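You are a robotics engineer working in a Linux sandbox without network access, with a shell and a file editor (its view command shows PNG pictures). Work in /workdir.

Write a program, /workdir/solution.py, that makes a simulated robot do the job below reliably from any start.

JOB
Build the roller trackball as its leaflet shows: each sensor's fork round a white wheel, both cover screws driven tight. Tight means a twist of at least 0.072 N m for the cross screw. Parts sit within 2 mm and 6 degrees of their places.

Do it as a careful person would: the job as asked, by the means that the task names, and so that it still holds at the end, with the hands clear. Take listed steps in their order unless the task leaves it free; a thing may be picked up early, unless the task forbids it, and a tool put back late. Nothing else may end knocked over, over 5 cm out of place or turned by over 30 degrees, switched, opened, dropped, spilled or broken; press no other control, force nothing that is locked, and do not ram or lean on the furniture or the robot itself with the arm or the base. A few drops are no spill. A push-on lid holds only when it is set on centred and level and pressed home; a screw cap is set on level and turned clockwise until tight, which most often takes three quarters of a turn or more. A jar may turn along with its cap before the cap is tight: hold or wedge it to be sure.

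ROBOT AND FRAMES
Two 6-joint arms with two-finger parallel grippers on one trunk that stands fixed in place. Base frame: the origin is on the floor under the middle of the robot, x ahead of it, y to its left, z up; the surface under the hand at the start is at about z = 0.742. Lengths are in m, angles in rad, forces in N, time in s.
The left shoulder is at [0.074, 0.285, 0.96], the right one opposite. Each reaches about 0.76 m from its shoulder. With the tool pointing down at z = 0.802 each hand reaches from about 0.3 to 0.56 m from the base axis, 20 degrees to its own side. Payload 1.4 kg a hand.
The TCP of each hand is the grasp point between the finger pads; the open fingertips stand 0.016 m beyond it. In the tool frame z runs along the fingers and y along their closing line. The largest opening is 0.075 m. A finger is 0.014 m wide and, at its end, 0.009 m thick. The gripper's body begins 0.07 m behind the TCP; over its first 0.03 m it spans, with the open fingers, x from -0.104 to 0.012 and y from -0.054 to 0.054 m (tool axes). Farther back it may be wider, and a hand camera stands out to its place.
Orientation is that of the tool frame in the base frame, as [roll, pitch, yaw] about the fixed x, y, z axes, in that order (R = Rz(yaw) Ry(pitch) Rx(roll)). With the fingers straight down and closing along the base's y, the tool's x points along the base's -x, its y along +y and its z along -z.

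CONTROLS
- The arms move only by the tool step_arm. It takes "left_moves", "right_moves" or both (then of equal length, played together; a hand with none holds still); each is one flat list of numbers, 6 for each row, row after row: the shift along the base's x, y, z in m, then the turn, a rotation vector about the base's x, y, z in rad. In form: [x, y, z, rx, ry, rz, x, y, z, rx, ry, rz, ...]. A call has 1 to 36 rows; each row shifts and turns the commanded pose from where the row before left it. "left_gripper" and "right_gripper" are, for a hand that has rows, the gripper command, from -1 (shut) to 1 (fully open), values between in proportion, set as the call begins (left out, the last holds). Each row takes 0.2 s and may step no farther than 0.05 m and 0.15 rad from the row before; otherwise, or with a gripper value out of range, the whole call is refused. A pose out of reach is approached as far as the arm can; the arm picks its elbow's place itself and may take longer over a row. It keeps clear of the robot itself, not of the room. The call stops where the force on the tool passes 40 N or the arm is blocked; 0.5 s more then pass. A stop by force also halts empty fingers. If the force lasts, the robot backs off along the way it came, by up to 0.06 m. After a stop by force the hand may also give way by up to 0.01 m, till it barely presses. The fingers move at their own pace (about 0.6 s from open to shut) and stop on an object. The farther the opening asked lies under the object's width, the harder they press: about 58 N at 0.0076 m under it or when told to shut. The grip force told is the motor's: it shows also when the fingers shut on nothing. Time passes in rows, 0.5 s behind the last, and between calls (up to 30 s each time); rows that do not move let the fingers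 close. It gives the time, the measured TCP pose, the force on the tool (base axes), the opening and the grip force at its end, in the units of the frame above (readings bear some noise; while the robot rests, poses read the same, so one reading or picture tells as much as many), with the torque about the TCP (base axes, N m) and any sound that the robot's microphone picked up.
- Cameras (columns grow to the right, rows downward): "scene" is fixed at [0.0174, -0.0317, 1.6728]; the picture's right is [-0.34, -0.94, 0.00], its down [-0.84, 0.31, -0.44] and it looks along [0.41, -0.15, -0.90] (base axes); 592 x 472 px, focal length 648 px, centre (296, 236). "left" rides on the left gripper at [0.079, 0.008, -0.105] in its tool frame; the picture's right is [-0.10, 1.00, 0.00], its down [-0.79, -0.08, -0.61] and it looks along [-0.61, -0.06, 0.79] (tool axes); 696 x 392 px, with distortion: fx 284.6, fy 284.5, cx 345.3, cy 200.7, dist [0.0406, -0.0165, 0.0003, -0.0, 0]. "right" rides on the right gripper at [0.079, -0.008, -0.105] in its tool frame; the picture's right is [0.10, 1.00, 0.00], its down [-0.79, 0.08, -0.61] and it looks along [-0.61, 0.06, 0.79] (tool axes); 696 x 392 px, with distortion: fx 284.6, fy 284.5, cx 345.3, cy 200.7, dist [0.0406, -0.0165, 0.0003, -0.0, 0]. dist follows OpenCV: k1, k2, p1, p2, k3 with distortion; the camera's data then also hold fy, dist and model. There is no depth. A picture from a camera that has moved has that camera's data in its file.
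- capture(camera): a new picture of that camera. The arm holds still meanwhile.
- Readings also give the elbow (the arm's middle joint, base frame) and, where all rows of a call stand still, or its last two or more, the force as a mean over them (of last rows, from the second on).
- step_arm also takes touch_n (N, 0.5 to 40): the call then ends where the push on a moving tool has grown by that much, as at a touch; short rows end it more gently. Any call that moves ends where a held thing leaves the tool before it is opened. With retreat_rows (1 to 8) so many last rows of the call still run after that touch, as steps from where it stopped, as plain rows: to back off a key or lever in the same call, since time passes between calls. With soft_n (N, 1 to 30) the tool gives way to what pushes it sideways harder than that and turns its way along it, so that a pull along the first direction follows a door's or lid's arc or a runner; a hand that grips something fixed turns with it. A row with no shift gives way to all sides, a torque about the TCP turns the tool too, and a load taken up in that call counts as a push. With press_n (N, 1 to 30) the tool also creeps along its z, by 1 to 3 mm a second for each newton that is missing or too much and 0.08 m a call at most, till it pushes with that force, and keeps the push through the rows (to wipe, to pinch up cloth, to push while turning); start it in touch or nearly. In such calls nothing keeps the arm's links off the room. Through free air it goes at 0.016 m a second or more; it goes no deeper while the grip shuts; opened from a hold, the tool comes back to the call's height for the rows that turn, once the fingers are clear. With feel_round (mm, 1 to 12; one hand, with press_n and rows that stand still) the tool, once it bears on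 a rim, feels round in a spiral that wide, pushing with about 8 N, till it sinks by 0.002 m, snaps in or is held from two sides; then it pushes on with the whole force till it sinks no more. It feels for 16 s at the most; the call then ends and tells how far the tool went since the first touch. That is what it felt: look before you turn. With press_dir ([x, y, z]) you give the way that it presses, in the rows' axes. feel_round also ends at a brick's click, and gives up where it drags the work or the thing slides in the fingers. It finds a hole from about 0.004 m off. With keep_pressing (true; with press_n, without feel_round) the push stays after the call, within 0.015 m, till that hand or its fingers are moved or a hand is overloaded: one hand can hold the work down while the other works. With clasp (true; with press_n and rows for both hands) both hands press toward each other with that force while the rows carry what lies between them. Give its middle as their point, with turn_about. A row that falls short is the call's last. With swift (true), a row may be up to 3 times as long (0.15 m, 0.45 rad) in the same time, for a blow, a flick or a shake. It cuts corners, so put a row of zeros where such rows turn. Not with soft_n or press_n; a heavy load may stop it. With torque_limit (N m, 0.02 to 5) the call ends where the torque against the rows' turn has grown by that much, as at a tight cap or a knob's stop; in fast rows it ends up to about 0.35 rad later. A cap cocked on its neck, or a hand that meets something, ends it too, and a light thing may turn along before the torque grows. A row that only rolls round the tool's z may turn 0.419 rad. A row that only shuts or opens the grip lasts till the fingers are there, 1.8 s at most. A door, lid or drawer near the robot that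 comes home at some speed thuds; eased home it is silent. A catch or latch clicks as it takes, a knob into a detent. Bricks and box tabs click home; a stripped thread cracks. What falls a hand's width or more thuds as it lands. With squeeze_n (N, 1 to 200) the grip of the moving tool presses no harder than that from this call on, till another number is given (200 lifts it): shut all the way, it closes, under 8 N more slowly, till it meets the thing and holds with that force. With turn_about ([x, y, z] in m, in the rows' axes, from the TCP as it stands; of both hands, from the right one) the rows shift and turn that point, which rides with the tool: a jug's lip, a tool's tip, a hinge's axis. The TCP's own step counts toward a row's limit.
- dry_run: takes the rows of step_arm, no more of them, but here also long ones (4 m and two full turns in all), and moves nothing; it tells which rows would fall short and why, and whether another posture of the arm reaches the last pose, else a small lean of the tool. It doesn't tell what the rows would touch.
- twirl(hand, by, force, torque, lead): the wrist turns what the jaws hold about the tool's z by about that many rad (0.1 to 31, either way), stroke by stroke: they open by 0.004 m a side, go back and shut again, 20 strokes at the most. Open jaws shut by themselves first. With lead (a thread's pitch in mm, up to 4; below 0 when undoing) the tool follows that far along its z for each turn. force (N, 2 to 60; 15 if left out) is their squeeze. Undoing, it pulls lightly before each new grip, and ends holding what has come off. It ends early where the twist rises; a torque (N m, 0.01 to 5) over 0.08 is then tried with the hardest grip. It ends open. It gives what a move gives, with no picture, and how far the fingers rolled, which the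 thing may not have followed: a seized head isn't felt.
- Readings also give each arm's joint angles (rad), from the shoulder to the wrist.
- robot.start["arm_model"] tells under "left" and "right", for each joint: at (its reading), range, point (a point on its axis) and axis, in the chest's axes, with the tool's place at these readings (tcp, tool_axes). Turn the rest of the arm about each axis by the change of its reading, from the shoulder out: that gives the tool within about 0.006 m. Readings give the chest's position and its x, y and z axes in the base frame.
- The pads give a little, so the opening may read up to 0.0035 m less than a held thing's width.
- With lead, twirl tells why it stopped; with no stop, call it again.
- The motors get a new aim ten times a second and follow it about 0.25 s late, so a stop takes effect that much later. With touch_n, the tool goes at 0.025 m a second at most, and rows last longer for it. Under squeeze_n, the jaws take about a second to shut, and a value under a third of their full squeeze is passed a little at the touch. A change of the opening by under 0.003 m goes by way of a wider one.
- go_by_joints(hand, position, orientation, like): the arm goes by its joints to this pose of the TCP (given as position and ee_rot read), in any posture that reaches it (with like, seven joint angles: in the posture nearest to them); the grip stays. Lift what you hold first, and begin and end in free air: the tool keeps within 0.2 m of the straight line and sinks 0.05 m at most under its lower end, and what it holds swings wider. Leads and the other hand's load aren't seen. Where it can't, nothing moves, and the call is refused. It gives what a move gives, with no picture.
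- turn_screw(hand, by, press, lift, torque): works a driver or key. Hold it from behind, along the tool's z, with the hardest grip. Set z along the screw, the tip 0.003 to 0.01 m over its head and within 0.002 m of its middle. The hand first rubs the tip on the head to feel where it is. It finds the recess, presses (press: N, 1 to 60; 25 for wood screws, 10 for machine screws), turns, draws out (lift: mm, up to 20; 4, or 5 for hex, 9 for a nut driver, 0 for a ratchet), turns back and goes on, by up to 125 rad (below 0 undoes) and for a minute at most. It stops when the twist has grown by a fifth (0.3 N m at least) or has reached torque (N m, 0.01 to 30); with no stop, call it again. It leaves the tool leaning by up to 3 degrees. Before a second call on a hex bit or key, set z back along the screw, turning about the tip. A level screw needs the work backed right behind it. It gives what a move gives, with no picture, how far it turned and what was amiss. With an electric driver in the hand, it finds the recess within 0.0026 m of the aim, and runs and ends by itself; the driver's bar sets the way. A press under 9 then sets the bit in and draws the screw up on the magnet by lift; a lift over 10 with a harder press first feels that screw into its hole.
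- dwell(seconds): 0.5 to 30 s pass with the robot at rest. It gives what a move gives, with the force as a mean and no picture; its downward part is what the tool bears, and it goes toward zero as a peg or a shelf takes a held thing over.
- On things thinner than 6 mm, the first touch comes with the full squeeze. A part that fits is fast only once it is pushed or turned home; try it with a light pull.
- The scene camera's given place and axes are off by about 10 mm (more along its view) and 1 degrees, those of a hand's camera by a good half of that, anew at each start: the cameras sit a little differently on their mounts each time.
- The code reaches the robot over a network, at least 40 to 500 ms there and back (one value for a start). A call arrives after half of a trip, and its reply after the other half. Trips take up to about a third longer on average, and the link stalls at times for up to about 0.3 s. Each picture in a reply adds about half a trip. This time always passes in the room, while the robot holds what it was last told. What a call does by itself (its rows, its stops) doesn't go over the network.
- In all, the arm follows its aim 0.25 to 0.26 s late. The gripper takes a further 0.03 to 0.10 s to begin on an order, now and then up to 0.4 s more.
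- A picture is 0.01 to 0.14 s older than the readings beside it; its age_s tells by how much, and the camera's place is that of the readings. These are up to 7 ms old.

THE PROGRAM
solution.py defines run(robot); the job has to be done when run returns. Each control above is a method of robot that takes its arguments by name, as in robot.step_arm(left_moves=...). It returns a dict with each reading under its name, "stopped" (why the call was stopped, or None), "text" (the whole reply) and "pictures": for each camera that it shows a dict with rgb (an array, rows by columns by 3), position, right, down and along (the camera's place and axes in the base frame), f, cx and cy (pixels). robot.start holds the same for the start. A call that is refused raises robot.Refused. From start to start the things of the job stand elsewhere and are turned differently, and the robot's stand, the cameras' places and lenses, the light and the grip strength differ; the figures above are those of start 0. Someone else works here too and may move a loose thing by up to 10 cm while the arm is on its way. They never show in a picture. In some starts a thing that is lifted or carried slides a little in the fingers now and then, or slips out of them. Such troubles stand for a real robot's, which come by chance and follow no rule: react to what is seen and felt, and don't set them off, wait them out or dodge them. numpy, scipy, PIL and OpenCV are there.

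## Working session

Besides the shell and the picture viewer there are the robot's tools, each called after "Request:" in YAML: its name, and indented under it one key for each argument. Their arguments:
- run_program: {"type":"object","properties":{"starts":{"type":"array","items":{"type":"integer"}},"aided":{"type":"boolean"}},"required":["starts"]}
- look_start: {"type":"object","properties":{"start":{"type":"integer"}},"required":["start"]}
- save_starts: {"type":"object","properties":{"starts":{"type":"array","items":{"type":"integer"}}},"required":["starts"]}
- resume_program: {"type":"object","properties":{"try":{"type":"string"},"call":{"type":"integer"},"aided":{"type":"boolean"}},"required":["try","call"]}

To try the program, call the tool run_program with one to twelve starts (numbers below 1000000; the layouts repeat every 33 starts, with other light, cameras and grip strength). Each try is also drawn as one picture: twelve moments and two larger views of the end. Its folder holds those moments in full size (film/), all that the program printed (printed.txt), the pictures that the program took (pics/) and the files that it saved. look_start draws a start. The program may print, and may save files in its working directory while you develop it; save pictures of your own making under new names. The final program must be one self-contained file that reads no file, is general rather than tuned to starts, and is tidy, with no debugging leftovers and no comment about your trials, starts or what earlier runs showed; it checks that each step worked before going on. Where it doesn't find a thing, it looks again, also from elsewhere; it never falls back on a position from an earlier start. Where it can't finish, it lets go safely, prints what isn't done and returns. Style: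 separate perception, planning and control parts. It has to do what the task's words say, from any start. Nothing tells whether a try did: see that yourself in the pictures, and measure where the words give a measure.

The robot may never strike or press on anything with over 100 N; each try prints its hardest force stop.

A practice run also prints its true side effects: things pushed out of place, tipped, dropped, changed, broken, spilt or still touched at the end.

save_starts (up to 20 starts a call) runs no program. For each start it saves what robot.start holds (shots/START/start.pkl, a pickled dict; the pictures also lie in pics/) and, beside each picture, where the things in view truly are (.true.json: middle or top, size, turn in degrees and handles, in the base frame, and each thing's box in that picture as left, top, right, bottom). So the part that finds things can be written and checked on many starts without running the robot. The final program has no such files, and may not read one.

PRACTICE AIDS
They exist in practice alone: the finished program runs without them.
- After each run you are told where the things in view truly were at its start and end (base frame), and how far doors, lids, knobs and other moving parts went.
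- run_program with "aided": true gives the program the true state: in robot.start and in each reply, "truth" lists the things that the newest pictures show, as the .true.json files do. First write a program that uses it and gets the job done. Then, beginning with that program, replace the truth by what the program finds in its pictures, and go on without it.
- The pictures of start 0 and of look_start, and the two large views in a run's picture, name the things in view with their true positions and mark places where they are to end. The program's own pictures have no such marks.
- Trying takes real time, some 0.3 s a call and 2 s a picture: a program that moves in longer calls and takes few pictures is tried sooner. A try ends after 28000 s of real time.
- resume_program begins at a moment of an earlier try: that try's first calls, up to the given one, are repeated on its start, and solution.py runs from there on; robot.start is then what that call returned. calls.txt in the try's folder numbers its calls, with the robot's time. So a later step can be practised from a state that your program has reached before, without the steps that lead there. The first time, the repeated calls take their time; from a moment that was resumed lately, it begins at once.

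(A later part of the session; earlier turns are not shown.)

```bash
cd /workdir && cat src/f_search.py src/g_survey.py
```

```text
UNSEEN, BARE, DARK, PALE, BLUE, GREEN, RED, OTHER = range(8)
TINTS = dict(grey=DARK, black=DARK, ring=DARK, rubber=DARK, chrome=DARK, cream=PALE, white=PALE, blue=BLUE,
             handle=BLUE, green=GREEN, red=RED)
AGREEMENT = np.maximum(np.eye(8), 0.1)
AGREEMENT[BARE, BARE + 1:] = AGREEMENT[BARE + 1:, BARE] = -0.3
AGREEMENT[:, UNSEEN] = 0.2


class Grid:
    """Square cells over the part of the table that the arms can reach."""

    CORNER = np.array([0.05, -0.68])

    def __init__(self, cell):
        self.cell = cell
        self.size = (round(0.78 / cell), round(1.3 / cell))

    def places(self, cells):
        return self.CORNER + (np.asarray(cells) + 0.5) * self.cell

    def cells(self, places):
        index = ((np.asarray(places)[..., :2] - self.CORNER) / self.cell).astype(int)
        return np.clip(index[..., 0], 0, self.size[0] - 1), np.clip(index[..., 1], 0, self.size[1] - 1)

    def disc(self, radius):
        return cv2.getStructuringElement(cv2.MORPH_ELLIPSE, (2 * round(radius / self.cell) + 1,) * 2)


CHART = Grid(3 * MM)


def silhouette(picture, bodies, margin, tint=None):
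    """The pixels that bodies (shape, pose in the camera's frame) cover, or only their pieces of one tint."""
    mask = np.zeros((picture.height, picture.width), np.uint8)
    for shape, frame in bodies:
        for points, material in shape.pieces:
            points = apply(frame, points * MM)
            points = points[points[:, 2] > 0.01]
            if len(points) > 2 and tint in (None, TINTS.get(material)):
                pixels = np.clip(picture.project(points), -2000, 2000).round().astype(np.int32)
                cv2.fillConvexPoly(mask, cv2.convexHull(pixels), 1)
    return cv2.dilate(mask, np.ones((2 * margin + 1,) * 2, np.uint8)) > 0


def chart_of(view, image, height):
    """An image redrawn from above, as if all that it shows lay at one height over the table."""
    places = CHART.places(np.indices(CHART.size).reshape(2, -1).T)
    points = np.c_[places, np.full(len(places), TABLE + height)]
    camera = view.camera()
    local = apply(inverse(camera), points)
    pixels = view.picture.project(local)
    steep = np.linalg.norm(places - camera[:2, 3], axis=1) < 2.0 * (camera[2, 3] - TABLE)
    pixels[~steep | (local[:, 2] < 0.5 * np.linalg.norm(local, axis=1))] = -1
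    return cv2.remap(image, pixels.reshape(*CHART.size, 2).astype(np.float32), None, cv2.INTER_NEAREST)


def open_pixels(view):
    """A mask of the pixels that the camera's own hand leaves free."""
    mask = silhouette(view.picture, [(view.jaws, inverse(view.hand.mount))], 5)
    rows = np.flatnonzero(mask.mean(1) > 0.45)
    mask[rows[0] if len(rows) else -40:] = True
    return np.uint8(~mask)


def work_area(view):
    """The colours that a picture shows in the middle of the table."""
    rgb = chart_of(view, view.picture.rgb * view.open[..., None], 0)
    rows, columns = CHART.cells([(0.22, -0.5), (0.5, 0.3)])
    rgb = rgb[slice(*rows), slice(*columns)]
    return rgb[rgb.min(2) > 0.15]


def white_balance(views):
    """The gains that give the commonest colour in a camera's pictures the table's tint."""
    rgb = np.vstack([work_area(view) for view in views]) / COLOURS["table"]
    tint = np.log(rgb[:, [0, 2]] / rgb[:, 1:2])
    counts, reds, blues = np.histogram2d(*tint.T, bins=60, range=[(-0.3, 0.3)] * 2)
    red, blue = np.unravel_index(cv2.GaussianBlur(counts, (0, 0), 2).argmax(), counts.shape)
    usual = tint[np.linalg.norm(tint - [reds[red], blues[blue]], axis=1) < 0.06].mean(0)
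    return np.exp([-usual[0], 0, -usual[1]])


def tints_of(view):
    """Sorts the pixels of a picture from high up into a few classes of colour."""
    rgb = work_area(view) / COLOURS["table"]
    plain = rgb[np.abs(np.log(rgb / rgb[:, 1:2])).max(1) < 0.05, 1]
    table = COLOURS["table"] * (np.percentile(plain, 60) if len(plain) > 50 else 1.0)
    level = np.log(cv2.GaussianBlur(view.picture.rgb, (0, 0), 0.7) / table + 0.15)
    light, red, blue = level[..., 1], level[..., 0] - level[..., 1], level[..., 2] - level[..., 1]
    tints = np.select([view.open == 0, red > 0.55, (red < -0.18) & (blue < -0.15), (blue > 0.13) & (red < -0.06),
                       (red > 0.07) & (blue > -0.35) & (light > np.where(blue < -0.09, -0.5, 0.15)),
                       light < -0.8, np.abs(blue) > 0.16,
                       red > 0.04 + 0.04 * np.clip(light + 0.4, 0, 0.5)],
                      [UNSEEN, RED, GREEN, BLUE, PALE, DARK, OTHER, DARK], BARE)
    return tints.astype(np.uint8)


@functools.lru_cache(maxsize=None)
def sketch(shape):
    """A shape from above: points on it and round it, their classes of colour, and their weights."""
    low, high = shape.corners.min(0) - 14 * MM, shape.corners.max(0) + 14 * MM
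    places = np.array(list(itertools.product(*(np.arange(low[k], high[k], 3.5 * MM) for k in (0, 1)))))
    depth, piece, _ = shape.cast(50 * UP, unit(np.c_[places, np.full(len(places), -50)]))
    tints = np.array([TINTS.get(shape.materials[index], OTHER) if index >= 0 else BARE for index in piece])
    heights = 50 - depth[piece >= 0]
    gaps, nearest = cKDTree(places[piece >= 0]).query(places)
    keep = (tints != OTHER) & ((piece >= 0) | ((gaps > 6 * MM) & (gaps < 13 * MM)))
    weights = np.bincount(tints[keep])[tints[keep]] ** -0.5
    return np.c_[places, heights[nearest]][keep], tints[keep], weights / weights.sum()


def agreement(view, shape, frames):
    """How well a picture's colours agree with a shape at each of some poses."""
    points, expected, weights = sketch(shape)
    local = apply(inverse(view.camera()) @ np.array(frames), points)
    seen = cv2.remap(view.tints, view.picture.project(local).astype(np.float32), None, cv2.INTER_NEAREST)
    return AGREEMENT[expected, seen] @ weights


def propose_large(view, shape, lying):
    """Poses at which a large shape's colours agree with the picture, the best first."""
    points, expected, weights = sketch(shape)
    chart = chart_of(view, view.tints, apply(lying, points)[:, 2].mean())
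    layers = {tint: cv2.blur(np.float32(AGREEMENT[tint, chart]), (3, 3))[::2, ::2] for tint in set(expected)}
    half = int(np.linalg.norm(points[:, :2], axis=1).max() / (2 * CHART.cell)) + 1
    yaws, scores = np.arange(0, 360, 7.5) * DEG, []
    for yaw in yaws:
        cells = np.rint(apply(turn(z=yaw), points)[:, :2] / (2 * CHART.cell)).astype(int) + half
        scores.append(0)
        for tint, layer in layers.items():
            kernel = np.zeros((2 * half + 1,) * 2, np.float32)
            np.add.at(kernel, tuple(cells[expected == tint].T), weights[expected == tint])
            scores[-1] = scores[-1] + cv2.filter2D(layer, -1, kernel, borderType=cv2.BORDER_CONSTANT)
    scores, found = np.array(scores), []
    floor = max(0.42, 0.75 * scores.max())
    while len(found) < 4 and scores.max() > floor:
        index, row, column = np.unravel_index(scores.argmax(), scores.shape)
        scores[np.abs(wrap(yaws - yaws[index])) < 0.7, max(row - 10, 0):row + 11, max(column - 10, 0):column + 11] = 0
        frame = flat(*CHART.places((2 * row, 2 * column)), yaws[index])
        for step in (5, 5, 2.5, 2.5):
            tries = [frame @ spot(x, y, 0, 0.7 * yaw) for x, y, yaw in itertools.product((0, -step, step), repeat=3)]
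            frame = tries[agreement(view, shape, np.array(tries) @ lying).argmax()]
        found.append(frame @ lying)
    return found


def propose_small(view, tints, tint, height, areas):
    """Places, at a height over the table, of the blobs of one colour and of a fitting area."""
    _, _, stats, middles = cv2.connectedComponentsWithStats(cv2.dilate(np.uint8(tints == tint), np.ones((2, 2))))
    camera, found = view.camera(), []
    for (_, _, width, tall, area), middle in zip(stats[1:], middles[1:]):
        local = view.picture.rays(middle - 0.5)[0]
        ray = camera[:3, :3] @ local
        reach = (TABLE + height - camera[2, 3]) / min(ray[2], -1e-3)
        size = area * (reach / view.picture.focal[0]) ** 2 * local[2] ** 3
        if ray[2] < -0.42 and areas[0] < size / MM ** 2 < areas[1] and area > 0.3 * max(width, tall) ** 2:
            found.append(camera[:3, 3] + reach * ray)
    return found


def levelled(frame, lying=np.eye(4)):
    """The nearest pose at which a thing lies on the table in its usual way."""
    frame = frame @ inverse(lying)
    return flat(*frame[:2, 3], yaw_of(frame)) @ lying


def footprint(thing):
    outline = np.int32(CHART.cells(apply(thing.where(), thing.shape.corners)))[::-1].T.copy()
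    return cv2.fillConvexPoly(np.zeros(CHART.size, np.uint8), cv2.convexHull(outline), 1) > 0


def large_patches(mask, area):
    _, labels, stats, _ = cv2.connectedComponentsWithStats(np.uint8(mask))
    return (labels > 0) & (stats[labels, cv2.CC_STAT_AREA] * CHART.cell ** 2 > area)


class Survey:
    """Finds the things of the job in views from high up, and charts whatever else is in the way."""

    LARGE = (HOUSING, CLOSED, COVER, REST, LOADED_REST, DRIVER)
    PROPOSED = np.diag(np.square([5 * MM, 5 * MM, 1 * MM, 0.2 * DEG, 0.5 * DEG, 4 * DEG]))

    def __init__(self, world):
        self.world, self.views = world, []
        self.heights = np.zeros(CHART.size)
        self.bare = np.zeros(CHART.size, bool)
        self.wall = -0.44

    def landmarks(self):
        """The large things that lie on the table, or should."""
        return [thing for thing in self.world.things.values() if thing.carrier is None and thing.shape in self.LARGE]

    def take_in(self, views):
        """Works through a new set of views."""
        self.views = views
        for hand in self.world.hands.values():
            own = [view for view in views if view.hand is hand]
            if own and hand.mount_spread is None:
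                hand.gain = white_balance(own)
                for view in own:
                    view.picture.rebalance(hand.gain)
                    hand.calibrate(view.picture)
                    del view.open
        unseen = set(self.landmarks())
        for least, things in ((0.62, self.landmarks()), (0.47, unseen)):
            for view in views if things else ():
                self.world.age(view)
                unseen -= {thing for thing in list(things) if self.sight(view, thing, least)}
        for thing in set(self.landmarks()) - unseen:
            thing.lost = False
            if thing.shape is COVER and self.hole_shade(thing, np.pi / 2) < self.hole_shade(thing, 0):
                self.world.turn_over(thing, np.pi / 2)

    def hole_shade(self, cover, angle):
        """How light the views are where the cover's holes would be, were it turned by an angle."""
        holes = apply(cover.where() @ turn(z=angle), np.c_[SCREW_HOLES, (23.1, 23.1)] * MM)
        around = np.array(list(itertools.product(np.arange(-3, 3.1) * MM, np.arange(-3, 3.1) * MM, [0])))
        shades = [view.picture.sample(view.picture.project(apply(inverse(view.camera()), hole + around * scale))[None]).mean(-1)
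                  for view in self.views for hole in holes[view.shows(holes)] for scale in (1, 3)]
        return np.median([near.min() / np.median(wide) for near, wide in zip(shades[::2], shades[1::2])] or [1])

    def sight(self, view, thing, least):
        """Looks for a large thing where it is believed to be, then all over the picture."""
        world, known = self.world, thing in self.world.slots
        if known:
            doubt = world.doubt(view, thing)
            if view.shows(apply(thing.where(), thing.shape.points)).mean() < 0.3 and not thing.lost:
                return False
            if np.diag(doubt)[:2].max() < (9 * MM) ** 2 and world.observe(view, thing, least=least - 0.08):
                return True
        lying = LYING_DRIVER if thing.shape is DRIVER else np.eye(4)
        trials = [Thing(thing.name, thing.shape, frame) for frame in propose_large(view, thing.shape, lying)]
        fits = [world.match(view, trial, world.doubt(view, trial) + self.PROPOSED) for trial in trials]
        fit = max(fits, key=lambda fit: fit.share * np.sqrt(fit.count), default=None)
        if fit is None or fit.share < least or fit.count < 130:
            return False
        frame = view.camera() @ fit.frame
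        if known and thing.shape is COVER and abs(wrap(yaw_of(frame) - yaw_of(thing.frame))) > 0.8:
            frame = frame @ turn(z=np.pi / 2 * np.round((yaw_of(thing.frame) - yaw_of(frame)) / (np.pi / 2)))
        step = step_of(inverse(thing.frame) @ frame) if known else None
        if not known or step @ np.linalg.solve(doubt + self.PROPOSED, step) > 25:
            thing.frame = levelled(frame, lying)
            world.set_down(thing, 0.05)
        return world.observe(view, thing, inverse(view.camera()) @ frame, least - 0.08) is not None

    def unexplained(self, view, tint=None):
        """A picture's classes of colour, without the pixels in which known things (or their pieces of a tint) show."""
        return np.where(silhouette(view.picture, self.world.bodies(view), 4, tint), np.uint8(UNSEEN), view.tints)

    def blobs(self, tint, height, areas):
        """Places where the views agree on a blob of one colour that no known thing explains, the surest first."""
        sightings, charts = [], []
        for view in self.views:
            tints = self.unexplained(view, tint)
            sightings += propose_small(view, tints, tint, height, areas)
            charts.append(chart_of(view, tints, height))
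        ranked = []
        while sightings:
            gaps = np.linalg.norm(np.array(sightings)[:, None] - sightings, axis=2)
            gaps = gaps[(gaps < 12 * MM).sum(1).argmax()]
            place = np.median(np.array(sightings)[gaps < 12 * MM], 0)
            open_views = sum(chart[CHART.cells(place)] != UNSEEN for chart in charts)
            ranked.append(((gaps < 12 * MM).sum() / (open_views + 1.5), place))
            sightings = [sighting for sighting, gap in zip(sightings, gaps) if gap > 20 * MM]
        return [place for merit, place in sorted(ranked, key=lambda entry: -entry[0]) if merit > 0.12]

    def identify(self, view, shape, place, lyings=(np.eye(4),)):
        """The best fit of a small shape near a place, over its yaws and its ways of lying."""
        trials = [Thing("unknown", shape, flat(*place[:2], yaw * DEG) @ lying)
                  for lying in lyings for yaw in range(0, 360, 360 if shape is BALL else 20)]
        spread = np.diag(np.square([5 * MM, 5 * MM, 4 * MM if shape is BALL else 1 * MM, 1 * DEG, 1 * DEG, 10 * DEG]))
        return max((self.world.match(view, trial, spread) for trial in trials), key=lambda fit: fit.share * np.sqrt(fit.count))

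    def chart(self):
        """Charts the bare table, how high the things may be that hide the rest of it, and the wall at its right end."""
        bare, busy = np.zeros(CHART.size, bool), np.zeros(CHART.size, bool)
        for view in self.views:
            chart = chart_of(view, self.unexplained(view), 0)
            bare |= cv2.morphologyEx(np.uint8(chart == BARE), cv2.MORPH_OPEN, CHART.disc(9 * MM)) > 0
            busy |= chart > BARE
        for thing in [thing for thing in self.world.present() if thing.carrier is None]:
            bare |= cv2.dilate(np.uint8(footprint(thing)), CHART.disc(12 * MM)) > 0
        far = CHART.places(np.indices(CHART.size).transpose(1, 2, 0))[..., 0] > 0.62
        bare &= ~far | large_patches(bare, 0.01)
        solid = np.uint8((busy | far) & ~bare & (np.cumsum(bare, 0) > 8))
        solid = cv2.morphologyEx(solid, cv2.MORPH_OPEN, CHART.disc(12 * MM))
        depth = cv2.distanceTransform(solid, cv2.DIST_L2, 5) * CHART.cell
        signs = large_patches(solid & far, 0.02)
        for row in range(len(signs) - 2, 0, -1):
            signs[row] |= signs[row + 1] & (solid[row] > 0)
        depth = np.maximum(depth, np.cumsum(signs, 0) * CHART.cell)
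        self.heights = np.minimum(np.maximum(np.minimum(6 * depth, 0.04), 2.75 * depth), 0.27)
        middle = bare[slice(*CHART.cells([(0.3, 0), (0.5, 0)])[0])]
        self.bare, self.wall = bare, CHART.places((0, np.median(middle.argmax(1))))[1]
```

```bash
cd /workdir && cat src/h_plan.py
```

```text
# ======================================================================================
# Planning
# ======================================================================================

class Trouble(Exception):
    """A step cannot go on as planned."""


def tool_down(x, y, z, yaw=0.0, pitch=0.0):
    """A tool's pose with the fingers down; a pitch (degrees) swings them away from the camera's side."""
    return flat(x, y, yaw * DEG, z) @ turn(y=np.pi - pitch * DEG)


def lattice(xs, ys, zs, spacing):
    """Points on the faces of a box, no farther apart than a spacing (all in mm), the face at its greatest z first."""
    axes = [np.linspace(high, low, int(abs(high - low) / spacing) + 2) for low, high in (zs, ys, xs)]
    points = np.array(list(itertools.product(*axes)))[:, ::-1]
    return points[((points == points.min(0)) | (points == points.max(0))).any(1)] * MM


@functools.lru_cache(maxsize=None)
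def finger_skin(opening):
    """Points on the solid of the fingers, which is stepped and stouter than they look, at an opening in mm."""
    steps = [((-7, 6.5), 9.4, (8, 16), 3.5), ((-35, 6), 9.4, (4, 8), 3.5), ((-35, 6), 9.4, (-12, -4), 8),
             ((-55, 6), 18.2, (-20, -12.5), 7), ((-92, 6), 24.4, (-56, -33), 13)]
    return np.vstack([lattice(xs, (way * opening / 2, way * (opening / 2 + thickness)), zs, spacing)
                      for xs, thickness, zs, spacing in steps for way in (1, -1)])


@functools.lru_cache(maxsize=None)
def body_skins(name):
    """Points on a hand's body, its wrist and its camera, in the tool's frame."""
    return [lattice((-104, 12), (-54, 54), (-100, -62), 25), lattice((-100, 45), (-60, 60), (-135, -100), 40),
            lattice((-84, -4), (-40, 40), (-200, -135), 42), lattice((-94, 6), (-50, 50), (-270, -200), 75),
            lattice((54, 104), np.array([-25, 25]) + (8 if name == "left" else -8), (-130, -80), 26)]


def hand_skin(name, opening):
    return np.vstack([finger_skin(opening), *body_skins(name)])


@functools.lru_cache(maxsize=None)
def hand_solid(name, opening):
    return Shape([(points / MM, "finger") for points in (finger_skin(opening), *body_skins(name))], 100)


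class Grip:
    """A way to hold a thing: the tool's pose in its frame, and its width between the pads."""

    def __init__(self, frame, width, opening, cost=0.0):
        self.frame, self.width, self.opening, self.cost = frame, width, opening, cost


def pinch(point, depth, yaw, pitch, tilt=0.0):
    """The tool's pose that pinches a point (mm), with the fingertips reaching a depth below it."""
    along = 15 - (depth - 5 * abs(np.sin(pitch * DEG))) / np.cos(pitch * DEG)
    return spot(*point, yaw) @ turn(x=tilt * DEG) @ turn(y=np.pi - pitch * DEG) @ spot(1, 0, -along)


@functools.lru_cache(maxsize=None)
def grips_of(shape):
    """The grips from above on each kind of part."""
    pitches, round_about = (-10, 0, 10, 20, 30, 40), range(0, 360, 15)
    if shape in (ENCODER, IDLER):
        grips = [(pinch((0, 0, 0), 4.5, yaw, pitch, tilt), 11.6, 7, abs(tilt) / 40)
                 for yaw in (0, 180) for pitch in pitches for tilt in (-24, -12, 0, 12, 24)]
    elif shape is SENSOR:
        grips = [(pinch((0, 0, 27.9 - reach / 2), reach / 2, yaw, pitch), 16 if yaw % 180 else 9.6, 7, (11 - reach) / 5)
                 for yaw in range(0, 360, 90) for pitch in (-30, -20, *pitches) for reach in (7.5, 11)]
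    elif shape is BALL:
        grips = [(pinch((0, 0, 0), 8, yaw, pitch), 50.4, 12, 0) for yaw in round_about for pitch in pitches]
    elif shape is COVER:
        grips = [(pinch((0, 0, 28.2), 3.0, yaw, pitch), 57.8, 10, 1 - np.cos(4 * yaw * DEG))
                 for yaw in round_about for pitch in pitches[:-1]]
    elif shape is SCREW:
        grips = [(pinch((0, 0, -2), 4, yaw, pitch), 9, 8, 0) for yaw in round_about for pitch in pitches]
    elif shape is DRIVER:
        grips = [(pinch((-18, 0, 0), 7, 0, pitch), 26.5, 16, 0) for pitch in (-22, -15, -8, 0)]
    else:
        grips = [(spot(0, 0, 0, side) @ pinch((53.15, along, 16), 6, yaw, pitch), 5.7, 8, abs(along) / 10)
                 for side in range(0, 360, 90) for along in (-8, 0, 8) for yaw in (90, 270) for pitch in pitches[:-1]]
        grips += [(pinch((*hole, 34.5), 5.5, yaw, pitch), 14, 10, 1) for hole in SCREW_HOLES for yaw in (45, 225) for pitch in pitches[:-1]]
    return [Grip(frame, width * MM, (width + margin) * MM, cost) for frame, width, margin, cost in grips
            if shape.gap(apply(frame, finger_skin(round(width + 2))), 2 * MM).min() > 0.6 * MM]


# Held aslant like this, the screwdriver points at the wrist, which then stays in place while it turns the screwdriver.
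DRIVING_GRIP = Grip(spot(-50, 0, 0) @ turn(y=np.pi / 2) @ turn(z=np.pi / 2) @ turn(y=-14.2 * DEG) @ spot(2, 0, 0), 30 * MM, 52 * MM)


def symmetries_of(shape):
    """The turns of a part that make no difference to how it sits."""
    spins = [turn(x=tilt * DEG) for tilt in (-24, -12, 0, 12, 24)]
    if shape in (ENCODER, IDLER):
        return spins + [turn(z=np.pi) @ spin for spin in spins if shape is IDLER]
    return [turn(z=yaw * DEG) for yaw in range(0, 360, {BALL: 15, SCREW: 15, COVER: 180}.get(shape, 360))]


class Planner:
    """Judges poses by reach and clearance, and chooses grips and ways."""

    ROOM = 14 * MM
    HOVER = 35 * MM
    SCREW_REACH = 0.385

    def __init__(self, world, survey):
        self.world, self.survey = world, survey

    def clearance(self, points, skipped=None, added=()):
        """For each set of points, the least distance from the table, the things on it and the wall."""
        cloud = points.reshape(-1, 3)
        heights = self.survey.heights[CHART.cells(cloud)]
        gaps = np.minimum((cloud[:, 2] - TABLE - heights) * np.where(heights > 0.04, 0.35, 1), np.minimum(cloud[:, 1] - self.survey.wall, self.ROOM))
        low = np.flatnonzero(cloud[:, 2] < TABLE + 0.09)
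        for thing in [*self.world.present(), *added]:
            if not isinstance(thing.root(), Hand) and skipped not in (thing, thing.root()):
                gaps[low] = np.minimum(gaps[low], thing.shape.gap(apply(inverse(thing.where()), cloud[low]), self.ROOM))
        return gaps.reshape(points.shape[:-1]).min(-1)

    def distance_from(self, hand, points):
        """For each set of points, how far it keeps from a hand and what that holds, beyond a margin."""
        bodies = [(hand_solid(hand.name, round(hand.opening / MM)), hand.where())]
        bodies += [(thing.shape, thing.where()) for thing in self.world.present() if thing.carrier is hand]
        gaps = np.min([shape.gap(apply(inverse(frame), points.reshape(-1, 3)), 2 * self.ROOM) for shape, frame in bodies], 0)
        return gaps.reshape(points.shape[:-1]).min(-1) - self.ROOM

    def reach_cost(self, hand, joints):
        """Grows toward the joints' limits and toward the robot's own stand; infinite beyond them."""
        read = hand.read_of(joints)
        leeway, costs = hand.chain.leeway(read), np.full(joints.shape[:-1], np.inf)
        within = leeway > 0.06
        points = apply(hand.chain.tool_at(read[within]), np.vstack([finger_skin(75)[::40], np.vstack(body_skins(hand.name))[::2]]))
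        stand = np.maximum(points[..., 0] - 0.17, points[..., 2] - 0.862).min(-1)
        costs[within] = (np.maximum(0.3 - leeway[within], 0) / 0.15) ** 2 \
            + np.where(stand > 0.008, (np.maximum(0.025 - stand, 0) / 0.012) ** 2, np.inf)
        return costs

    def ease(self, hand, tools, lift=HOVER):
        """The cost of reaching each of some tool poses from a height above it."""
        joints = hand.chain.solve(tools)
        costs = self.reach_cost(hand, joints)
        within = np.isfinite(costs)
        costs[within] = np.maximum(costs[within], self.reach_cost(hand, hand.chain.solve(shift(z=lift) @ tools[within])))
        return costs + (1 + tools[..., 2, 2]) * 8 + 0.15 * joints[..., 5] ** 2

    def room_cost(self, hand, tool, grip, thing, added=()):
        """The cost of the narrow places round a hand that takes or leaves a thing."""
        cloud = np.vstack([finger_skin(round(grip.width / MM)), hand_skin(hand.name, round(grip.opening / MM))])
        room = self.clearance(apply(tool, cloud), thing, added)
        return (max(6 * MM - room, 0) / (2 * MM)) ** 2 if room > 0.5 * MM else np.inf

    def takings(self, thing, hands=HANDS):
        """The (cost, hand, grip) by which a thing can be taken, or the grip that holds it now."""
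        if isinstance(thing.carrier, Hand):
            return [(0.0, thing.carrier, Grip(inverse(thing.frame), thing.grip.width, thing.grip.opening))]
        grips = grips_of(thing.shape)
        tools = thing.where() @ np.array([grip.frame for grip in grips])
        found = [(cost + grip.cost + self.room_cost(hand, tool, grip, thing), hand, grip)
                 for hand in (self.world.hands[name] for name in hands)
                 for cost, tool, grip in zip(self.ease(hand, tools), tools, grips) if cost < 12]
        return [taking for taking in found if np.isfinite(taking[0])]

    def transfer(self, thing, seats, extra=0.0, lift=HOVER, hands=HANDS):
        """The best (cost, hand, grip, seat's index) for bringing a thing to one of some seats."""
        seats = np.array(seats)
        options = [(cost, hand, grip, index) for taking, hand, grip in self.takings(thing, hands)
                   for index, cost in enumerate(taking + extra + self.ease(hand, seats @ grip.frame, lift)) if cost < np.inf]
        best = (np.inf, None, None, None)
        for cost, hand, grip, index in sorted(options, key=lambda option: option[0])[:400]:
            if cost < best[0] - 0.3:
                cost += self.room_cost(hand, seats[index] @ grip.frame, grip, thing)
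                best = min(best, (cost, hand, grip, index), key=lambda option: option[0])
        return best

    def free_poses(self, thing, places, yaws, margin):
        """The level poses, of some places and yaws, at which a thing has bare table under and round it."""
        free = self.survey.bare & (self.survey.heights == 0)
        for other in self.world.present():
            if other.carrier is None and other is not thing:
                free &= ~footprint(other)
        low, high = thing.shape.corners.min(0) - margin, thing.shape.corners.max(0) + margin
        base = np.array([(x, y, 0) for x in np.linspace(low[0], high[0], 17) for y in np.linspace(low[1], high[1], 17)])
        poses = np.array([flat(*place, yaw) for place in places for yaw in yaws])
        return poses[free[CHART.cells(apply(poses, base))].all(1)]

    def relay(self, thing, seat):
        """Where to stand a part down so that it can be taken anew by a grip that suits its seat."""
        places = itertools.product(np.arange(0.26, 0.47, 0.025), np.arange(-0.36, 0.15, 0.025))
        poses = self.free_poses(thing, places, np.arange(0, 360, 30) * DEG, 20 * MM)
        onward = np.full(len(poses), np.inf)
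        for hand, grip in itertools.product(self.world.hands.values(), grips_of(thing.shape)):
            cost = grip.cost + self.ease(hand, (seat @ grip.frame)[None])[0]
            if cost < 6 and len(poses):
                cost += self.room_cost(hand, seat @ grip.frame, grip, thing)
                onward = np.minimum(onward, cost + self.ease(hand, poses @ grip.frame))
        if not np.isfinite(onward).any():
            raise Trouble(f"no place to regrip the {thing.name}")
        return poses, onward + np.linalg.norm(poses[:, :2, 3] - thing.where()[:2, 3], axis=1) * 2

    def fitting_costs(self, thing, seat, fitted, moves):
        """The cost of bringing a part to its seat among fitted ones, for each of some moves of the housing."""
        costs = np.full(len(moves), np.inf)
        takings = sorted(self.takings(thing), key=lambda taking: taking[0])
        for name in HANDS:
            hand, options = self.world.hands[name], []
            for cost, _, grip in [taking for taking in takings if taking[1] is hand][:16]:
                for symmetry in symmetries_of(thing.shape):
                    tool = seat @ symmetry @ grip.frame
                    options.append((cost + self.room_cost(hand, tool, grip, thing, fitted), tool))
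            for cost, tool in sorted(options, key=lambda option: option[0])[:30]:
                open_to_gain = cost < costs
                costs[open_to_gain] = np.minimum(costs[open_to_gain], cost + self.ease(hand, moves[open_to_gain] @ tool))
        return costs

    def stations(self, housing, groups):
        """Poses for the housing, its own first, and what the job costs at each; groups are (parts, seats)."""
        here = housing.where()
        places = [here[:2, 3], *itertools.product(np.arange(0.27, 0.42, 0.02), np.arange(-0.26, 0.0, 0.02))]
        poses = self.free_poses(housing, places, yaw_of(here) + np.arange(0, 360, 15) * DEG, 5 * MM)
        poses = np.array([here] + [here @ turn(z=k * np.pi / 2) for k in (1, 2, 3)] + list(poses[::1 + len(poses) // 400]))
        costs = (np.maximum(self.screw_reach(poses) - self.SCREW_REACH, 0) / 0.018) ** 2
        fitted, moves = [], poses @ inverse(here)
        for parts, seats in groups:
            fitted += [Thing("fitted", parts[0].shape, seat, housing) for seat in seats]
            table = [[np.minimum(self.fitting_costs(part, here @ seat, [other for other in fitted if other.frame is not seat], moves),
                                 8 if part.shape is SENSOR else 50) for seat in seats] for part in parts]
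            costs += np.min([sum(row[index] for row, index in zip(table, order))
                             for order in itertools.permutations(range(len(seats)), len(parts))], 0)
        return poses, costs

    def screw_reach(self, poses):
        """How far the farther screw is from the right arm's base, for poses of the housing."""
        holes = apply(poses, np.c_[SCREW_HOLES, (0, 0)] * MM)
        return np.linalg.norm((holes - self.world.hands["right"].chain.base)[..., :2], axis=-1).max(-1)

    def vantage(self, place):
        """The hand, and its pose, for a close look at a place."""
        sights = [(x, z, yaw, pitch) for x in (0, 35, 70) for z in (60, 95, 130) for yaw in range(0, 360, 30)
                  for pitch in (-10, 10, 30)]
        tools = np.array([tool_down(*place, yaw, pitch) @ spot(-x, 0, -z) for x, z, yaw, pitch in sights])
        options = [(cost + z / 25 + x / 70 + 0.5 * (hand.name == "left"), hand, tool) for hand in self.world.hands.values()
                   for cost, tool, (x, z, _, _) in zip(self.ease(hand, tools, 0), tools, sights) if cost < np.inf]
        for _, hand, tool in sorted(options, key=lambda option: option[0]):
            if self.clearance(apply(tool, hand_skin(hand.name, 75))) > 0.9 * self.ROOM:
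                return hand, tool
        raise Trouble("a place is out of sight")

    def side_views(self, thing, tip, drop):
        """Poses, the best first, from which the free hand sees the tip of a held thing and the housing under it."""
        holder, hand, housing = thing.carrier, self.world.other(thing.carrier), self.world.things["housing"]
        target = apply(holder.where(), tip)
        marks = apply(thing.where(), thing.shape.points)
        marks = marks[np.linalg.norm(marks - target, axis=1) < 0.06]
        marks = marks[::1 + len(marks) // 60]
        eyes = np.array([target + rotation((0, 0, bearing * DEG)) @ rotation((0, -rise * DEG, 0)) @ [distance, 0, 0]
                         for bearing in range(0, 360, 20) for rise in (27, 36, 46, 56) for distance in (0.16, 0.19, 0.225, 0.27)])
        across = np.linalg.norm(np.cross(unit(eyes - target), unit(apply(holder.where(), holder.mount[:3, 3]) - target)), axis=1)
        clear = np.array([np.mean(holder.shape().cast(eye, unit(points - eye))[0] > np.linalg.norm(points - eye, axis=1))
                          for points in [apply(inverse(holder.where()), marks)] for eye in apply(inverse(holder.where()), eyes)])
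        blur = np.linalg.norm(eyes - target, axis=1) / 0.04 / np.maximum(across * clear, 0.01)
        turns = np.array([(turn(z=yaw * DEG) @ turn(x=tilt * DEG) @ tool_down(0, 0, 0, 0, pitch) @ hand.mount)[:3, :3]
                          for yaw in range(0, 360, 20) for pitch in (-15, 5, 25) for tilt in (-25, 0, 25)])
        aims = np.einsum("tij,ei->etj", turns, unit(target - eyes))
        eye, way = np.nonzero((aims[..., 2] > 0.72) & (blur[:, None] < 25))
        cameras = np.tile(np.eye(4), (len(eye), 1, 1))
        cameras[:, :3, :3], cameras[:, :3, 3] = turns[way], eyes[eye]
        tools, view = cameras @ inverse(hand.mount), View(hand, hand.first_picture)
        costs = blur[eye] + self.reach_cost(hand, hand.chain.solve(tools))
        for points, weight in ((marks, 20), (apply(housing.where(), housing.shape.points[::40]), 6)):
            costs += weight * (1 - view.takes_in((points - eyes[eye, None]) @ turns[way]).mean(1))
        own_side = (apply(tools, hand.chain.wrist[None])[:, 0] - apply(holder.where(), holder.chain.wrist))[:, 1] / hand.chain.base[1]
        costs[own_side < 0.25] = np.inf
        for tool in tools[np.argsort(costs)[:min(1500, np.sum(costs < 30))]]:
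            cloud = apply(tool, hand_skin(hand.name, 75))
            if min(self.distance_from(holder, np.vstack([cloud, cloud + drop * UP])), self.clearance(cloud)) > 0.9 * self.ROOM:
                yield tool

    def lifted(self, hand, joints, height):
        """Joint angles that raise the tool, drawing it in toward the shoulder where the reach needs it."""
        tool = hand.chain.tool_at(joints)
        inward = unit((hand.chain.base - tool[:3, 3]) * [1, 1, 0])
        ways = [(1, 0), (1, 0.4), (1, 0.8), (1, 1.4), (0.5, 0.7), (0.5, 1.4), (0.2, 0.6), (0, 0)]
        tries = hand.chain.solve(np.array([pose(height * (up * UP + share * inward)) @ tool for up, share in ways]))
        return tries[(np.minimum(self.reach_cost(hand, tries), 50) + [0, 0.5, 1, 1.5, 4, 5, 8, 12]
                      + 100 * (hand.chain.leeway(hand.read_of(tries)) < 0)).argmin()]

    def driving(self, hand, tip, place):
        """The tool's pose, at the start of half a turn, that has a held driver's tip at a place and the wrist over it."""
        outward, axis = place - hand.chain.base, unit(tip - hand.chain.wrist)
        upright = tool_down(*place, np.arctan2(outward[1], outward[0]) / DEG + 90)
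        return upright @ turn(*np.cross(axis, UP) / np.sinc(np.arccos(axis[2]) / np.pi)) @ pose(-tip)

    def way(self, hand, goal):
        """Joint angles to pass through, from where a hand is to a goal, clear of everything."""
        if hand.chain.leeway(hand.read_of(goal)) < -0.02:
            raise Trouble(f"the {hand.name} hand cannot reach that far")
        start, opening = hand.joints(), round(hand.opening / MM)
        cloud = [hand_skin(hand.name, opening)[::2]]
        cloud += [apply(thing.frame, thing.shape.points[::1 + len(thing.shape.points) // 150])
                  for thing in self.world.present() if thing.carrier is hand]
        home = hand.chain.solve(pose(hand.chain.base) @ turn(z=(start[0] + goal[0]) / 2) @ tool_down(0.29, 0, 0.93))
        home[5] = (start[5] + goal[5]) / 2
        best, least = None, np.inf
        for height, detour in itertools.chain(itertools.product((0, 0.03, 0.06, 0.1), [[]]), [(0.04, [home])]):
            stations = [start, self.lifted(hand, start, height), *detour, self.lifted(hand, goal, height), goal] \
                if height else [start, goal]
            path = np.vstack([np.linspace(a, b, 3 + int(np.abs(b - a).max() / 0.06)) for a, b in zip(stations, stations[1:])])
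            swept = apply(hand.chain.tool_at(path), np.vstack(cloud))
            room = np.minimum(self.clearance(swept), self.distance_from(self.world.other(hand), swept))
            allowed = min(room[0], room[-1], self.ROOM)
            cost = 20 * height + len(detour) + np.maximum(allowed - room, 0).max() / (2 * MM) \
                + 100 * np.isinf(self.reach_cost(hand, path[2:-1])).any() + 100 * (room.min() < min(allowed, 2 * MM) - MM)
            if cost < least:
                best, least = stations[1:], cost
            if least <= 20 * (height + 0.03):
                break
        if least > 100:
            raise Trouble(f"no clear way for the {hand.name} hand")
        return best
```

```bash
cd /workdir && cat src/i_arm.py src/k_job.py
```

```text
# ======================================================================================
# Control
# ======================================================================================

def eased(count):
    """Shares of a way, from just after its start to its end, that begin and end gently."""
    return (1 - np.cos(np.pi * np.arange(1, count + 1) / count)) / 2


class Arm:
    """Moves one soft arm: it leads each joint by its friction, and learns that friction as it goes."""

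    STIFFNESS = np.array([80, 80, 80, 10, 10, 10])
    BANDS = np.array([9, 26.5, 16, 13.5, 15, 12.3]) * 1e-3
    CENTRES = np.array([0, -4, -2.5, -2, 0, 0]) * 1e-3
    SCATTER = np.array([2.0, 3.0, 3.5, 3.0, 2.0, 2.0]) * 1e-3
    WEIGHTS = {HOUSING: 6.9, COVER: 1.5, DRIVER: 1.0}

    def __init__(self, robot, world, name):
        self.robot, self.world, self.name = robot, world, name
        self.hand, self.chain = world.hands[name], world.hands[name].chain
        self.command = self.chain.tool_at(self.hand.read)
        self.adrift = False
        self.friction = np.c_[self.CENTRES, self.BANDS]
        self.friction_spread = np.array([np.diag([3e-3, 0.2 * band]) ** 2 for band in self.BANDS])

    def call(self, control, **arguments):
        """Runs one of the robot's controls and takes in its readings."""
        try:
            reply = getattr(self.robot, control)(**arguments)
        except self.robot.Refused as refusal:
            raise Trouble(str(refusal)) from None
        for hand in self.world.hands.values():
            hand.note(reply)
        return reply

    def held(self):
        return next((thing for thing in self.world.things.values() if thing.carrier is self.hand), None)

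    def let_drift(self):
        """Notes that the robot has moved the commanded pose by itself."""
        self.command, self.adrift = self.chain.tool_at(self.hand.read), True

    def send(self, commands, **options):
        """Commands a row of joint readings, as steps of the tool; the robot takes these to four decimals."""
        rows = []
        for goal in self.chain.tool_at(np.clip(commands, *self.chain.limits.T)):
            gap = gap_between(self.command, goal)
            for left in range(int(max(np.linalg.norm(gap[:3]) / 0.049, np.linalg.norm(gap[3:]) / 0.147)) + 1, 0, -1):
                rows.append((gap_between(self.command, goal) / left).round(4))
                self.command = moved_by(self.command, rows[-1])
        for first in range(0, len(rows), 36):
            reply = self.call("step_arm", **{self.name + "_moves": np.concatenate(rows[first:first + 36]).tolist()}, **options)
            reason = reply["stopped"] or next((key for key in reply if "out of reach" in key), None)
            if reason:
                self.let_drift()
                raise Trouble(reason)

    def lead(self, path):
        """For a path of true joint angles: the commands, and at its end the readings, ways of moving and slack command."""
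        at, reads = self.hand.read, self.hand.read_of(np.array(path))
        ways, commands = np.zeros(6), []
        for read, load, (centre, band) in zip(reads, self.bearing(reads), self.friction.T + self.loaded(reads)):
            moving = np.abs(read - at) > 4e-4
            ways, at = np.where(moving, np.sign(read - at), ways), np.where(moving, read, at)
            commands.append(at + centre + load + ways * band)
        return commands, at, ways, at + centre

    def pressing(self, force, joints, point=np.zeros(3)):
        """The lead that makes a point of the tool press down with a force, at one set of joint angles or many."""
        tools, points, axes = self.chain.forward(joints)
        return -force * np.cross(axes, apply(tools, point[None]) - points)[..., 2] / self.STIFFNESS

    def follow(self, path, push=0.0, opening=None):
        """Takes the joints along a path of true angles, pushes down at its end, and leaves them slack."""
        commands, at, ways, slack = self.lead(path)
        load = self.bearing(at)
        if push:
            commands += [commands[-1] + share * (self.pressing(push, at) - load) for share in (0.5, 1)]
        self.send(commands + [commands[-1]] * 2 + [slack if push else slack + load], **self.jaws(opening))
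        if not push and not self.adrift:
            self.learn(ways, at - self.hand.read)

    def bearing(self, reads):
        """The lead that each joint needs to bear the weight of the held thing."""
        thing = self.held()
        return self.pressing(-self.WEIGHTS.get(thing.shape, 0), reads, thing.frame[:3, 3]) if thing else np.zeros_like(reads)

    def loaded(self, reads):
        """How the arm's weight shifts and widens the friction of the shoulder and the elbow."""
        tools, points, axes = self.chain.forward(reads)
        masses = np.stack([points[:, 2], points[:, 3], tools[:, :3] @ [-0.03, 0, -0.1, 1]], 1)
        loads = np.zeros((len(reads), 1, 6))
        for joint, usual in ((1, 0.8), (2, 0.4)):
            loads[:, 0, joint] = np.abs(np.cross(axes[:, joint, None], masses - points[:, joint, None])[..., 2] @ [1, 0.8, 1]) - usual
        return loads * [[-6e-3], [26e-3]]

    def learn(self, ways, lags):
        for joint in np.flatnonzero(ways):
            slope = np.array([1, ways[joint]])
            spread = self.friction_spread[joint] + np.diag([1.0e-3, 0.5e-3]) ** 2
            gain = spread @ slope / (slope @ spread @ slope + self.SCATTER[joint] ** 2)
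            self.friction[joint] += gain * np.clip(lags[joint], -8e-3, 8e-3)
            self.friction_spread[joint] = spread - np.outer(gain, slope @ spread)
        usual, leeway = np.c_[self.CENTRES, self.BANDS], np.c_[2 * self.SCATTER, 0.4 * self.BANDS]
        self.friction = np.clip(self.friction, usual - leeway, usual + leeway)

    def jaws(self, opening):
        return {} if opening is None else {self.name + "_gripper": float(np.clip(opening / 0.0375 - 1, -1, 1))}

    def set_jaws(self, opening, **options):
        self.send([self.chain.solve(self.command)] * 2, **self.jaws(opening), **options)

    def grasp(self, grip):
        """Shuts the jaws; they open again unless they meet the width of the grip."""
        self.set_jaws(0, squeeze_n=200)
        if -4.5 * MM < self.hand.opening - grip.width < 2 * MM:
            return True
        self.set_jaws(grip.opening)
        return False

    def swing(self, stations, opening=None):
        """Moves by the joints through some stations."""
        stations = np.array([self.hand.joints(), *stations])
        places = self.chain.tool_at(stations)[:, :3, 3]
        rows = np.maximum(np.linalg.norm(np.diff(places, axis=0), axis=1) / 0.026,
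                          np.abs(np.diff(stations, axis=0)).max(1) / 0.085) + 0.1
        marks = np.r_[0, np.cumsum(rows)]
        shares = eased(int(marks[-1]) + 3) * marks[-1]
        self.follow(np.array([np.interp(shares, marks, column) for column in stations.T]).T, opening=opening)

    def line(self, goals, pace, start=None):
        """Joint angles along straight lines through some poses of the tool."""
        poses = [self.hand.where() if start is None else start]
        for goal in goals:
            gap = gap_between(poses[-1], goal)
            count = int(max(np.linalg.norm(gap[:3]) / pace, np.linalg.norm(gap[3:]) / (8 * pace))) + 2
            poses += [moved_by(poses[-1], gap * share) for share in eased(count)]
        path = self.chain.solve(np.array(poses[1:]))
        if self.chain.leeway(self.hand.read_of(path)).min() < -0.02:
            raise Trouble(f"the {self.name} hand cannot reach that far")
        return list(path)

    def slide(self, *goals, pace=6 * MM, push=0.0):
        self.follow(self.line(goals, pace), push)

    def rise(self, height, pace=6 * MM):
        self.slide(shift(z=height) @ self.hand.where(), pace=pace)

    def resync(self):
        """Makes the commanded pose known again; the hand has to be in free air."""
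        tool = self.chain.tool_at(self.hand.read)
        self.call("go_by_joints", hand=self.name, position=tool[:3, 3].tolist(),
                  orientation=Rotation.from_matrix(tool[:3, :3]).as_euler("xyz").tolist())
        self.command, self.adrift = tool, False
        self.set_jaws(None)

    def misfit(self, goal, point, size):
        """The weighted error at a point of the tool, and how each joint changes it."""
        tool, weights = self.hand.where(), np.array([1, 1, 1, 0.6 * size, 0.6 * size, size])
        slopes = adjoint(pose(-tool[:3, :3] @ point)) @ self.chain.jacobian(self.hand.joints())
        return weights * gap_between(tool @ pose(point), goal @ pose(point)), weights[:, None] * slopes

    def trim(self, goal, point, size, tolerance, landing=False):
        """Works off a small error with as few joints as will do; for a landing the shoulder is left to finish it."""
        for patience in np.linspace(1, 2.4, 12):
            error, slopes = self.misfit(goal, point, size)
            if landing:
                along = np.outer(unit(slopes[:, 1]), unit(slopes[:, 1]))
                error, slopes = error - along @ error, slopes - 0.75 * along @ slopes
            if np.linalg.norm(error) < tolerance * patience:
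                return
            steps = [np.linalg.lstsq(slopes * used, error, rcond=1e-3)[0]
                     for used in itertools.product((0, 1), (0,) if landing else (0, 1), *[(0, 1)] * 4) if any(used)]
            scatter = (0.6 * self.SCATTER * np.linalg.norm(slopes, axis=0)) ** 2
            step = min(steps, key=lambda step: np.sum((error - slopes @ step) ** 2) + scatter @ (np.abs(step) > 1e-9)
                       + (8 * MM) ** 2 * step @ step)
            self.follow([self.hand.joints() + step])

    def poised(self, goal, height):
        """The pose from which the shoulder alone brings the tool down by a height to a goal."""
        joints = self.chain.solve(goal)
        joints[1] += height / self.chain.jacobian(joints)[2, 1]
        return self.chain.tool_at(joints)

    def dip(self, goal, point):
        """Joint angles by which the shoulder alone takes a point of the tool to its height at a goal."""
        error, slopes = self.misfit(goal, point, 0)
        return [self.hand.joints() + np.eye(6)[1] * share * error[2] / slopes[2, 1] for share in (*eased(5), 1)]

    def land(self, goal, point, depth, push):
        """Lowers the tool by the shoulder alone to the height of a goal, then straight on by a depth."""
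        path = self.dip(goal, point)
        rim = self.chain.tool_at(path[-1])
        self.follow(path + self.line([shift(z=-depth) @ rim], 1.5 * MM, rim), push)

    def orbit(self, point, angles, pitch=0.0):
        """Joint angles that turn the tool about the line from its wrist to a point, and lower it as along a thread."""
        start, axis = self.hand.where() @ pose(point), unit(point - self.chain.wrist)
        return self.chain.solve(np.array([shift(z=-pitch * angle / (2 * np.pi)) @ start @ turn(*angle * axis) @ pose(-point)
                                          for angle in angles]))

    def half_turn(self, point, force, pitch):
        """The commands that press a point of the tool down (three rows), then take the tool half a turn round it."""
        path = self.orbit(point, np.r_[0, 0, np.linspace(0, np.pi, 25)], pitch) + [0, 1e-3, 0, 0, 0, 0]
        return self.lead(path)[0] + self.pressing(force, path, point) * np.r_[0.5, np.ones(len(path) - 1)][:, None]

    def view(self):
        return View(self.hand, Picture(self.robot.capture(camera=self.name)["pictures"][self.name], self.hand.gain))


class Job(Handler):
    """The steps of the leaflet."""

    # For each kind of part: the heights over its seat at which it meets the rim and from which it comes, and its lean.
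    ENTRIES = {ENCODER: (3.2, 30, 0), IDLER: (3.2, 30, 0), SENSOR: (10.4, 35, 2), BALL: (1.5, 45, 0), COVER: (3.2, 55, 0),
               SCREW: (10.8, 40, 0)}
    SEATS = {ENCODER: ENCODER_SEATS, IDLER: [IDLER_SEAT], SENSOR: SENSOR_SEATS, BALL: [BALL_SEAT], COVER: [COVER_SEAT],
             SCREW: SCREW_SEATS}
    HOUSING_LIFT = 0.02

    def __init__(self, robot):
        super().__init__(robot)
        for name, shape in (("housing", HOUSING), ("cover", COVER), ("rest", LOADED_REST), ("screwdriver", DRIVER),
                            ("ball", BALL), ("sensor 1", SENSOR), ("sensor 2", SENSOR)):
            self.things[name] = Thing(name, shape)
        self.driver_place = self.driver_grip = None

    def steps(self):
        return [("find the parts", self.find_parts),
                ("place the housing", self.place_housing),
                ("fit the encoder rollers", lambda: self.fit_all(ENCODER)),
                ("fit the idler roller", lambda: self.fit_all(ENCODER, IDLER)),
                ("fit the sensors", self.fit_sensors),
                ("set the ball in", lambda: self.fit_all(BALL)),
                ("put the cover on", self.close),
                ("put the screws in", lambda: self.fit_all(SCREW)),
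                ("drive the screws tight", self.drive_screws),
                ("put the screwdriver back", self.return_driver),
                ("take the hands clear", self.withdraw)]

    def attempt(self, name, step):
        """Runs a step, again after each trouble; returns whether it was done."""
        for count in range(6):
            try:
                if count:
                    self.recover()
                step()
                return True
            except Trouble as trouble:
                print(f"{name}: {trouble}")
        return False

    def recover(self):
        """Brings the hands into free air, and finds again what is no longer where it was."""
        for arm in 2 * list(self.arms.values()):
            self.regain(arm)
        self.find_parts()

    def of_kind(self, shape):
        return [thing for thing in self.things.values() if thing.shape is shape]

    def lost(self):
        return [thing for thing in self.things.values() if thing.lost]

    def find_parts(self):
        """Finds the things whose places are not known."""
        if not self.lost():
            return
        self.look_around()
        for rest in self.of_kind(LOADED_REST) if not self.things["rest"].lost else ():
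            rest.shape = REST
            for name, shape, frame in zip(("encoder roller 1", "encoder roller 2", "idler roller", "screw 1", "screw 2"),
                                          (ENCODER, ENCODER, IDLER, SCREW, SCREW), ROLLER_RESTS + SCREW_RESTS):
                self.things[name] = Thing(name, shape, frame, rest)
        if not any(thing.lost for thing in self.survey.landmarks()):
            self.survey.chart()
            self.find_small(BALL, self.survey.blobs(RED, 0.03, (1100, 3200)))
            self.find_small(SENSOR, self.survey.blobs(GREEN, 0.022, (50, 800)))
            self.survey.chart()
        if self.lost():
            raise Trouble("cannot find the " + " and the ".join(thing.name for thing in self.lost()))

    def find_small(self, shape, places):
        """Takes a close look at some places until the lost things of a kind are found."""
        for place in places[:7]:
            thing = next((thing for thing in self.lost() if thing.shape is shape), None)
            if thing is None:
                return
            if any(np.linalg.norm((known.where()[:3, 3] - place)[:2]) < 15 * MM for known in self.world.present()):
                continue
            try:
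                hand, tool = self.planner.vantage(place)
            except Trouble:
                continue
            arm = self.use(hand)
            self.travel(arm, tool, 0.075)
            view = self.look(arm)
            fit = self.survey.identify(view, shape, place, [shift(z=0.03 * (shape is BALL))])
            if fit.share > 0.55:
                frame = view.camera() @ fit.frame
                thing.carrier, thing.seat, thing.frame = None, None, pose(frame[:3, 3]) if shape is BALL else levelled(frame)
                self.world.set_down(thing)
                self.world.observe(view, thing)

    def place_housing(self):
        """Turns and shifts the housing, where that brings its seats within easier reach."""
        housing = self.things["housing"]
        groups = [(self.of_kind(shape), self.SEATS[shape]) for shape in (ENCODER, IDLER, SENSOR)]
        for _ in range(3):
            poses, costs = self.planner.stations(housing, groups)
            cost, hand, grip, index = self.planner.transfer(housing, poses, costs)
            if cost + 5 > costs[0] and housing.carrier is None:
                return
            self.take(self.feasible((cost, hand), housing)[1], housing, grip, self.HOUSING_LIFT)
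            self.lay_down(housing, poses[index], self.HOUSING_LIFT)
            if costs[index] < costs.min() + 5:
                return

    def fit_all(self, *shapes):
        for shape in shapes:
            while any(part.seat is None for part in self.of_kind(shape)):
                self.fit_one_of(shape)

    def fit_one_of(self, shape):
        """Brings one of the loose parts of a kind to one of the empty seats."""
        housing, kind = self.things["housing"], self.of_kind(shape)
        parts = [part for part in kind if part.seat is None]
        seats = [seat for seat in self.SEATS[shape] if not any(
            part.seat is not None and np.allclose(part.seat[:3, 3], seat[:3, 3]) for part in kind)]
        rim, hover, lean = np.array(self.ENTRIES[shape]) * MM
        turns = np.array(symmetries_of(shape))

        def plan(part, seat):
            return self.planner.transfer(part, housing.where() @ seat @ turns, lift=hover)

        costs = np.array([[min(plan(part, seat)[0], 30) for seat in seats] for part in parts])
        order = min(itertools.permutations(range(len(seats))), key=lambda order: costs[range(len(parts)), order].sum())
        first = min(range(len(parts)), key=lambda k: (not isinstance(parts[k].carrier, Hand), costs[k, order[k]]))
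        part, seat = parts[first], seats[order[first]]
        if shape is SENSOR and costs[first, order[first]] > 9:
            self.regrip(part, housing.where() @ seat)
        _, hand, grip, _ = self.feasible(plan(part, seat), part)
        self.take(hand, part, grip)
        self.insert(part, seat @ turns[self.feasible(plan(part, seat), part)[3]], rim, hover, lean)

    def fit_sensors(self):
        """Fits the sensors, and looks over all that the ball and the cover will hide."""
        self.fit_all(ENCODER, IDLER, SENSOR)
        housing = self.things["housing"]
        hand, tool = self.planner.vantage(apply(housing.where(), 0.04 * UP))
        arm = self.use(hand)
        self.travel(arm, tool, 0.075)
        self.check_seats([arm], [part for part in self.things.values() if part.carrier is housing])

    def close(self):
        """Puts the cover on; from then on the housing and all that is in it count as one thing."""
        self.fit_all(COVER)
        housing = self.things["housing"]
        for part in [part for part in self.things.values() if part.carrier is housing]:
            del self.things[part.name]
        housing.shape = CLOSED

    def drive_screws(self):
        """The left hand picks the screwdriver up, and the right hand takes it over from behind and turns it."""
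        driver = self.things["screwdriver"]
        if driver.carrier is None:
            self.driver_place = driver.where()
            _, hand, self.driver_grip, _ = self.feasible(self.planner.transfer(driver, [self.MEETING], lift=0, hands=["left"]), driver)
            self.take(hand, driver, self.driver_grip)
        if driver.carrier.name == "left":
            self.pass_over(driver, DRIVING_GRIP)
        for screw in self.of_kind(SCREW):
            if not screw.tight:
                Screwing(self, screw).run()
                screw.tight = True

    def return_driver(self):
        driver = self.things["screwdriver"]
        if driver.carrier.name == "right":
            self.pass_over(driver, self.driver_grip)
        self.lay_down(driver, self.driver_place)

    def withdraw(self):
        for arm in self.arms.values():
            self.park(arm)

    @staticmethod
    def feasible(plan, thing):
        if not np.isfinite(plan[0]):
            raise Trouble(f"there is no room or reach to move the {thing.name}")
        return plan

    def regrip(self, part, seat):
        """Stands a part down where it can be taken by a grip that suits its seat."""
        poses, onward = self.planner.relay(part, seat)
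        _, hand, grip, index = self.feasible(self.planner.transfer(part, poses, onward), part)
        self.take(hand, part, grip)
        self.lay_down(part, poses[index])
```

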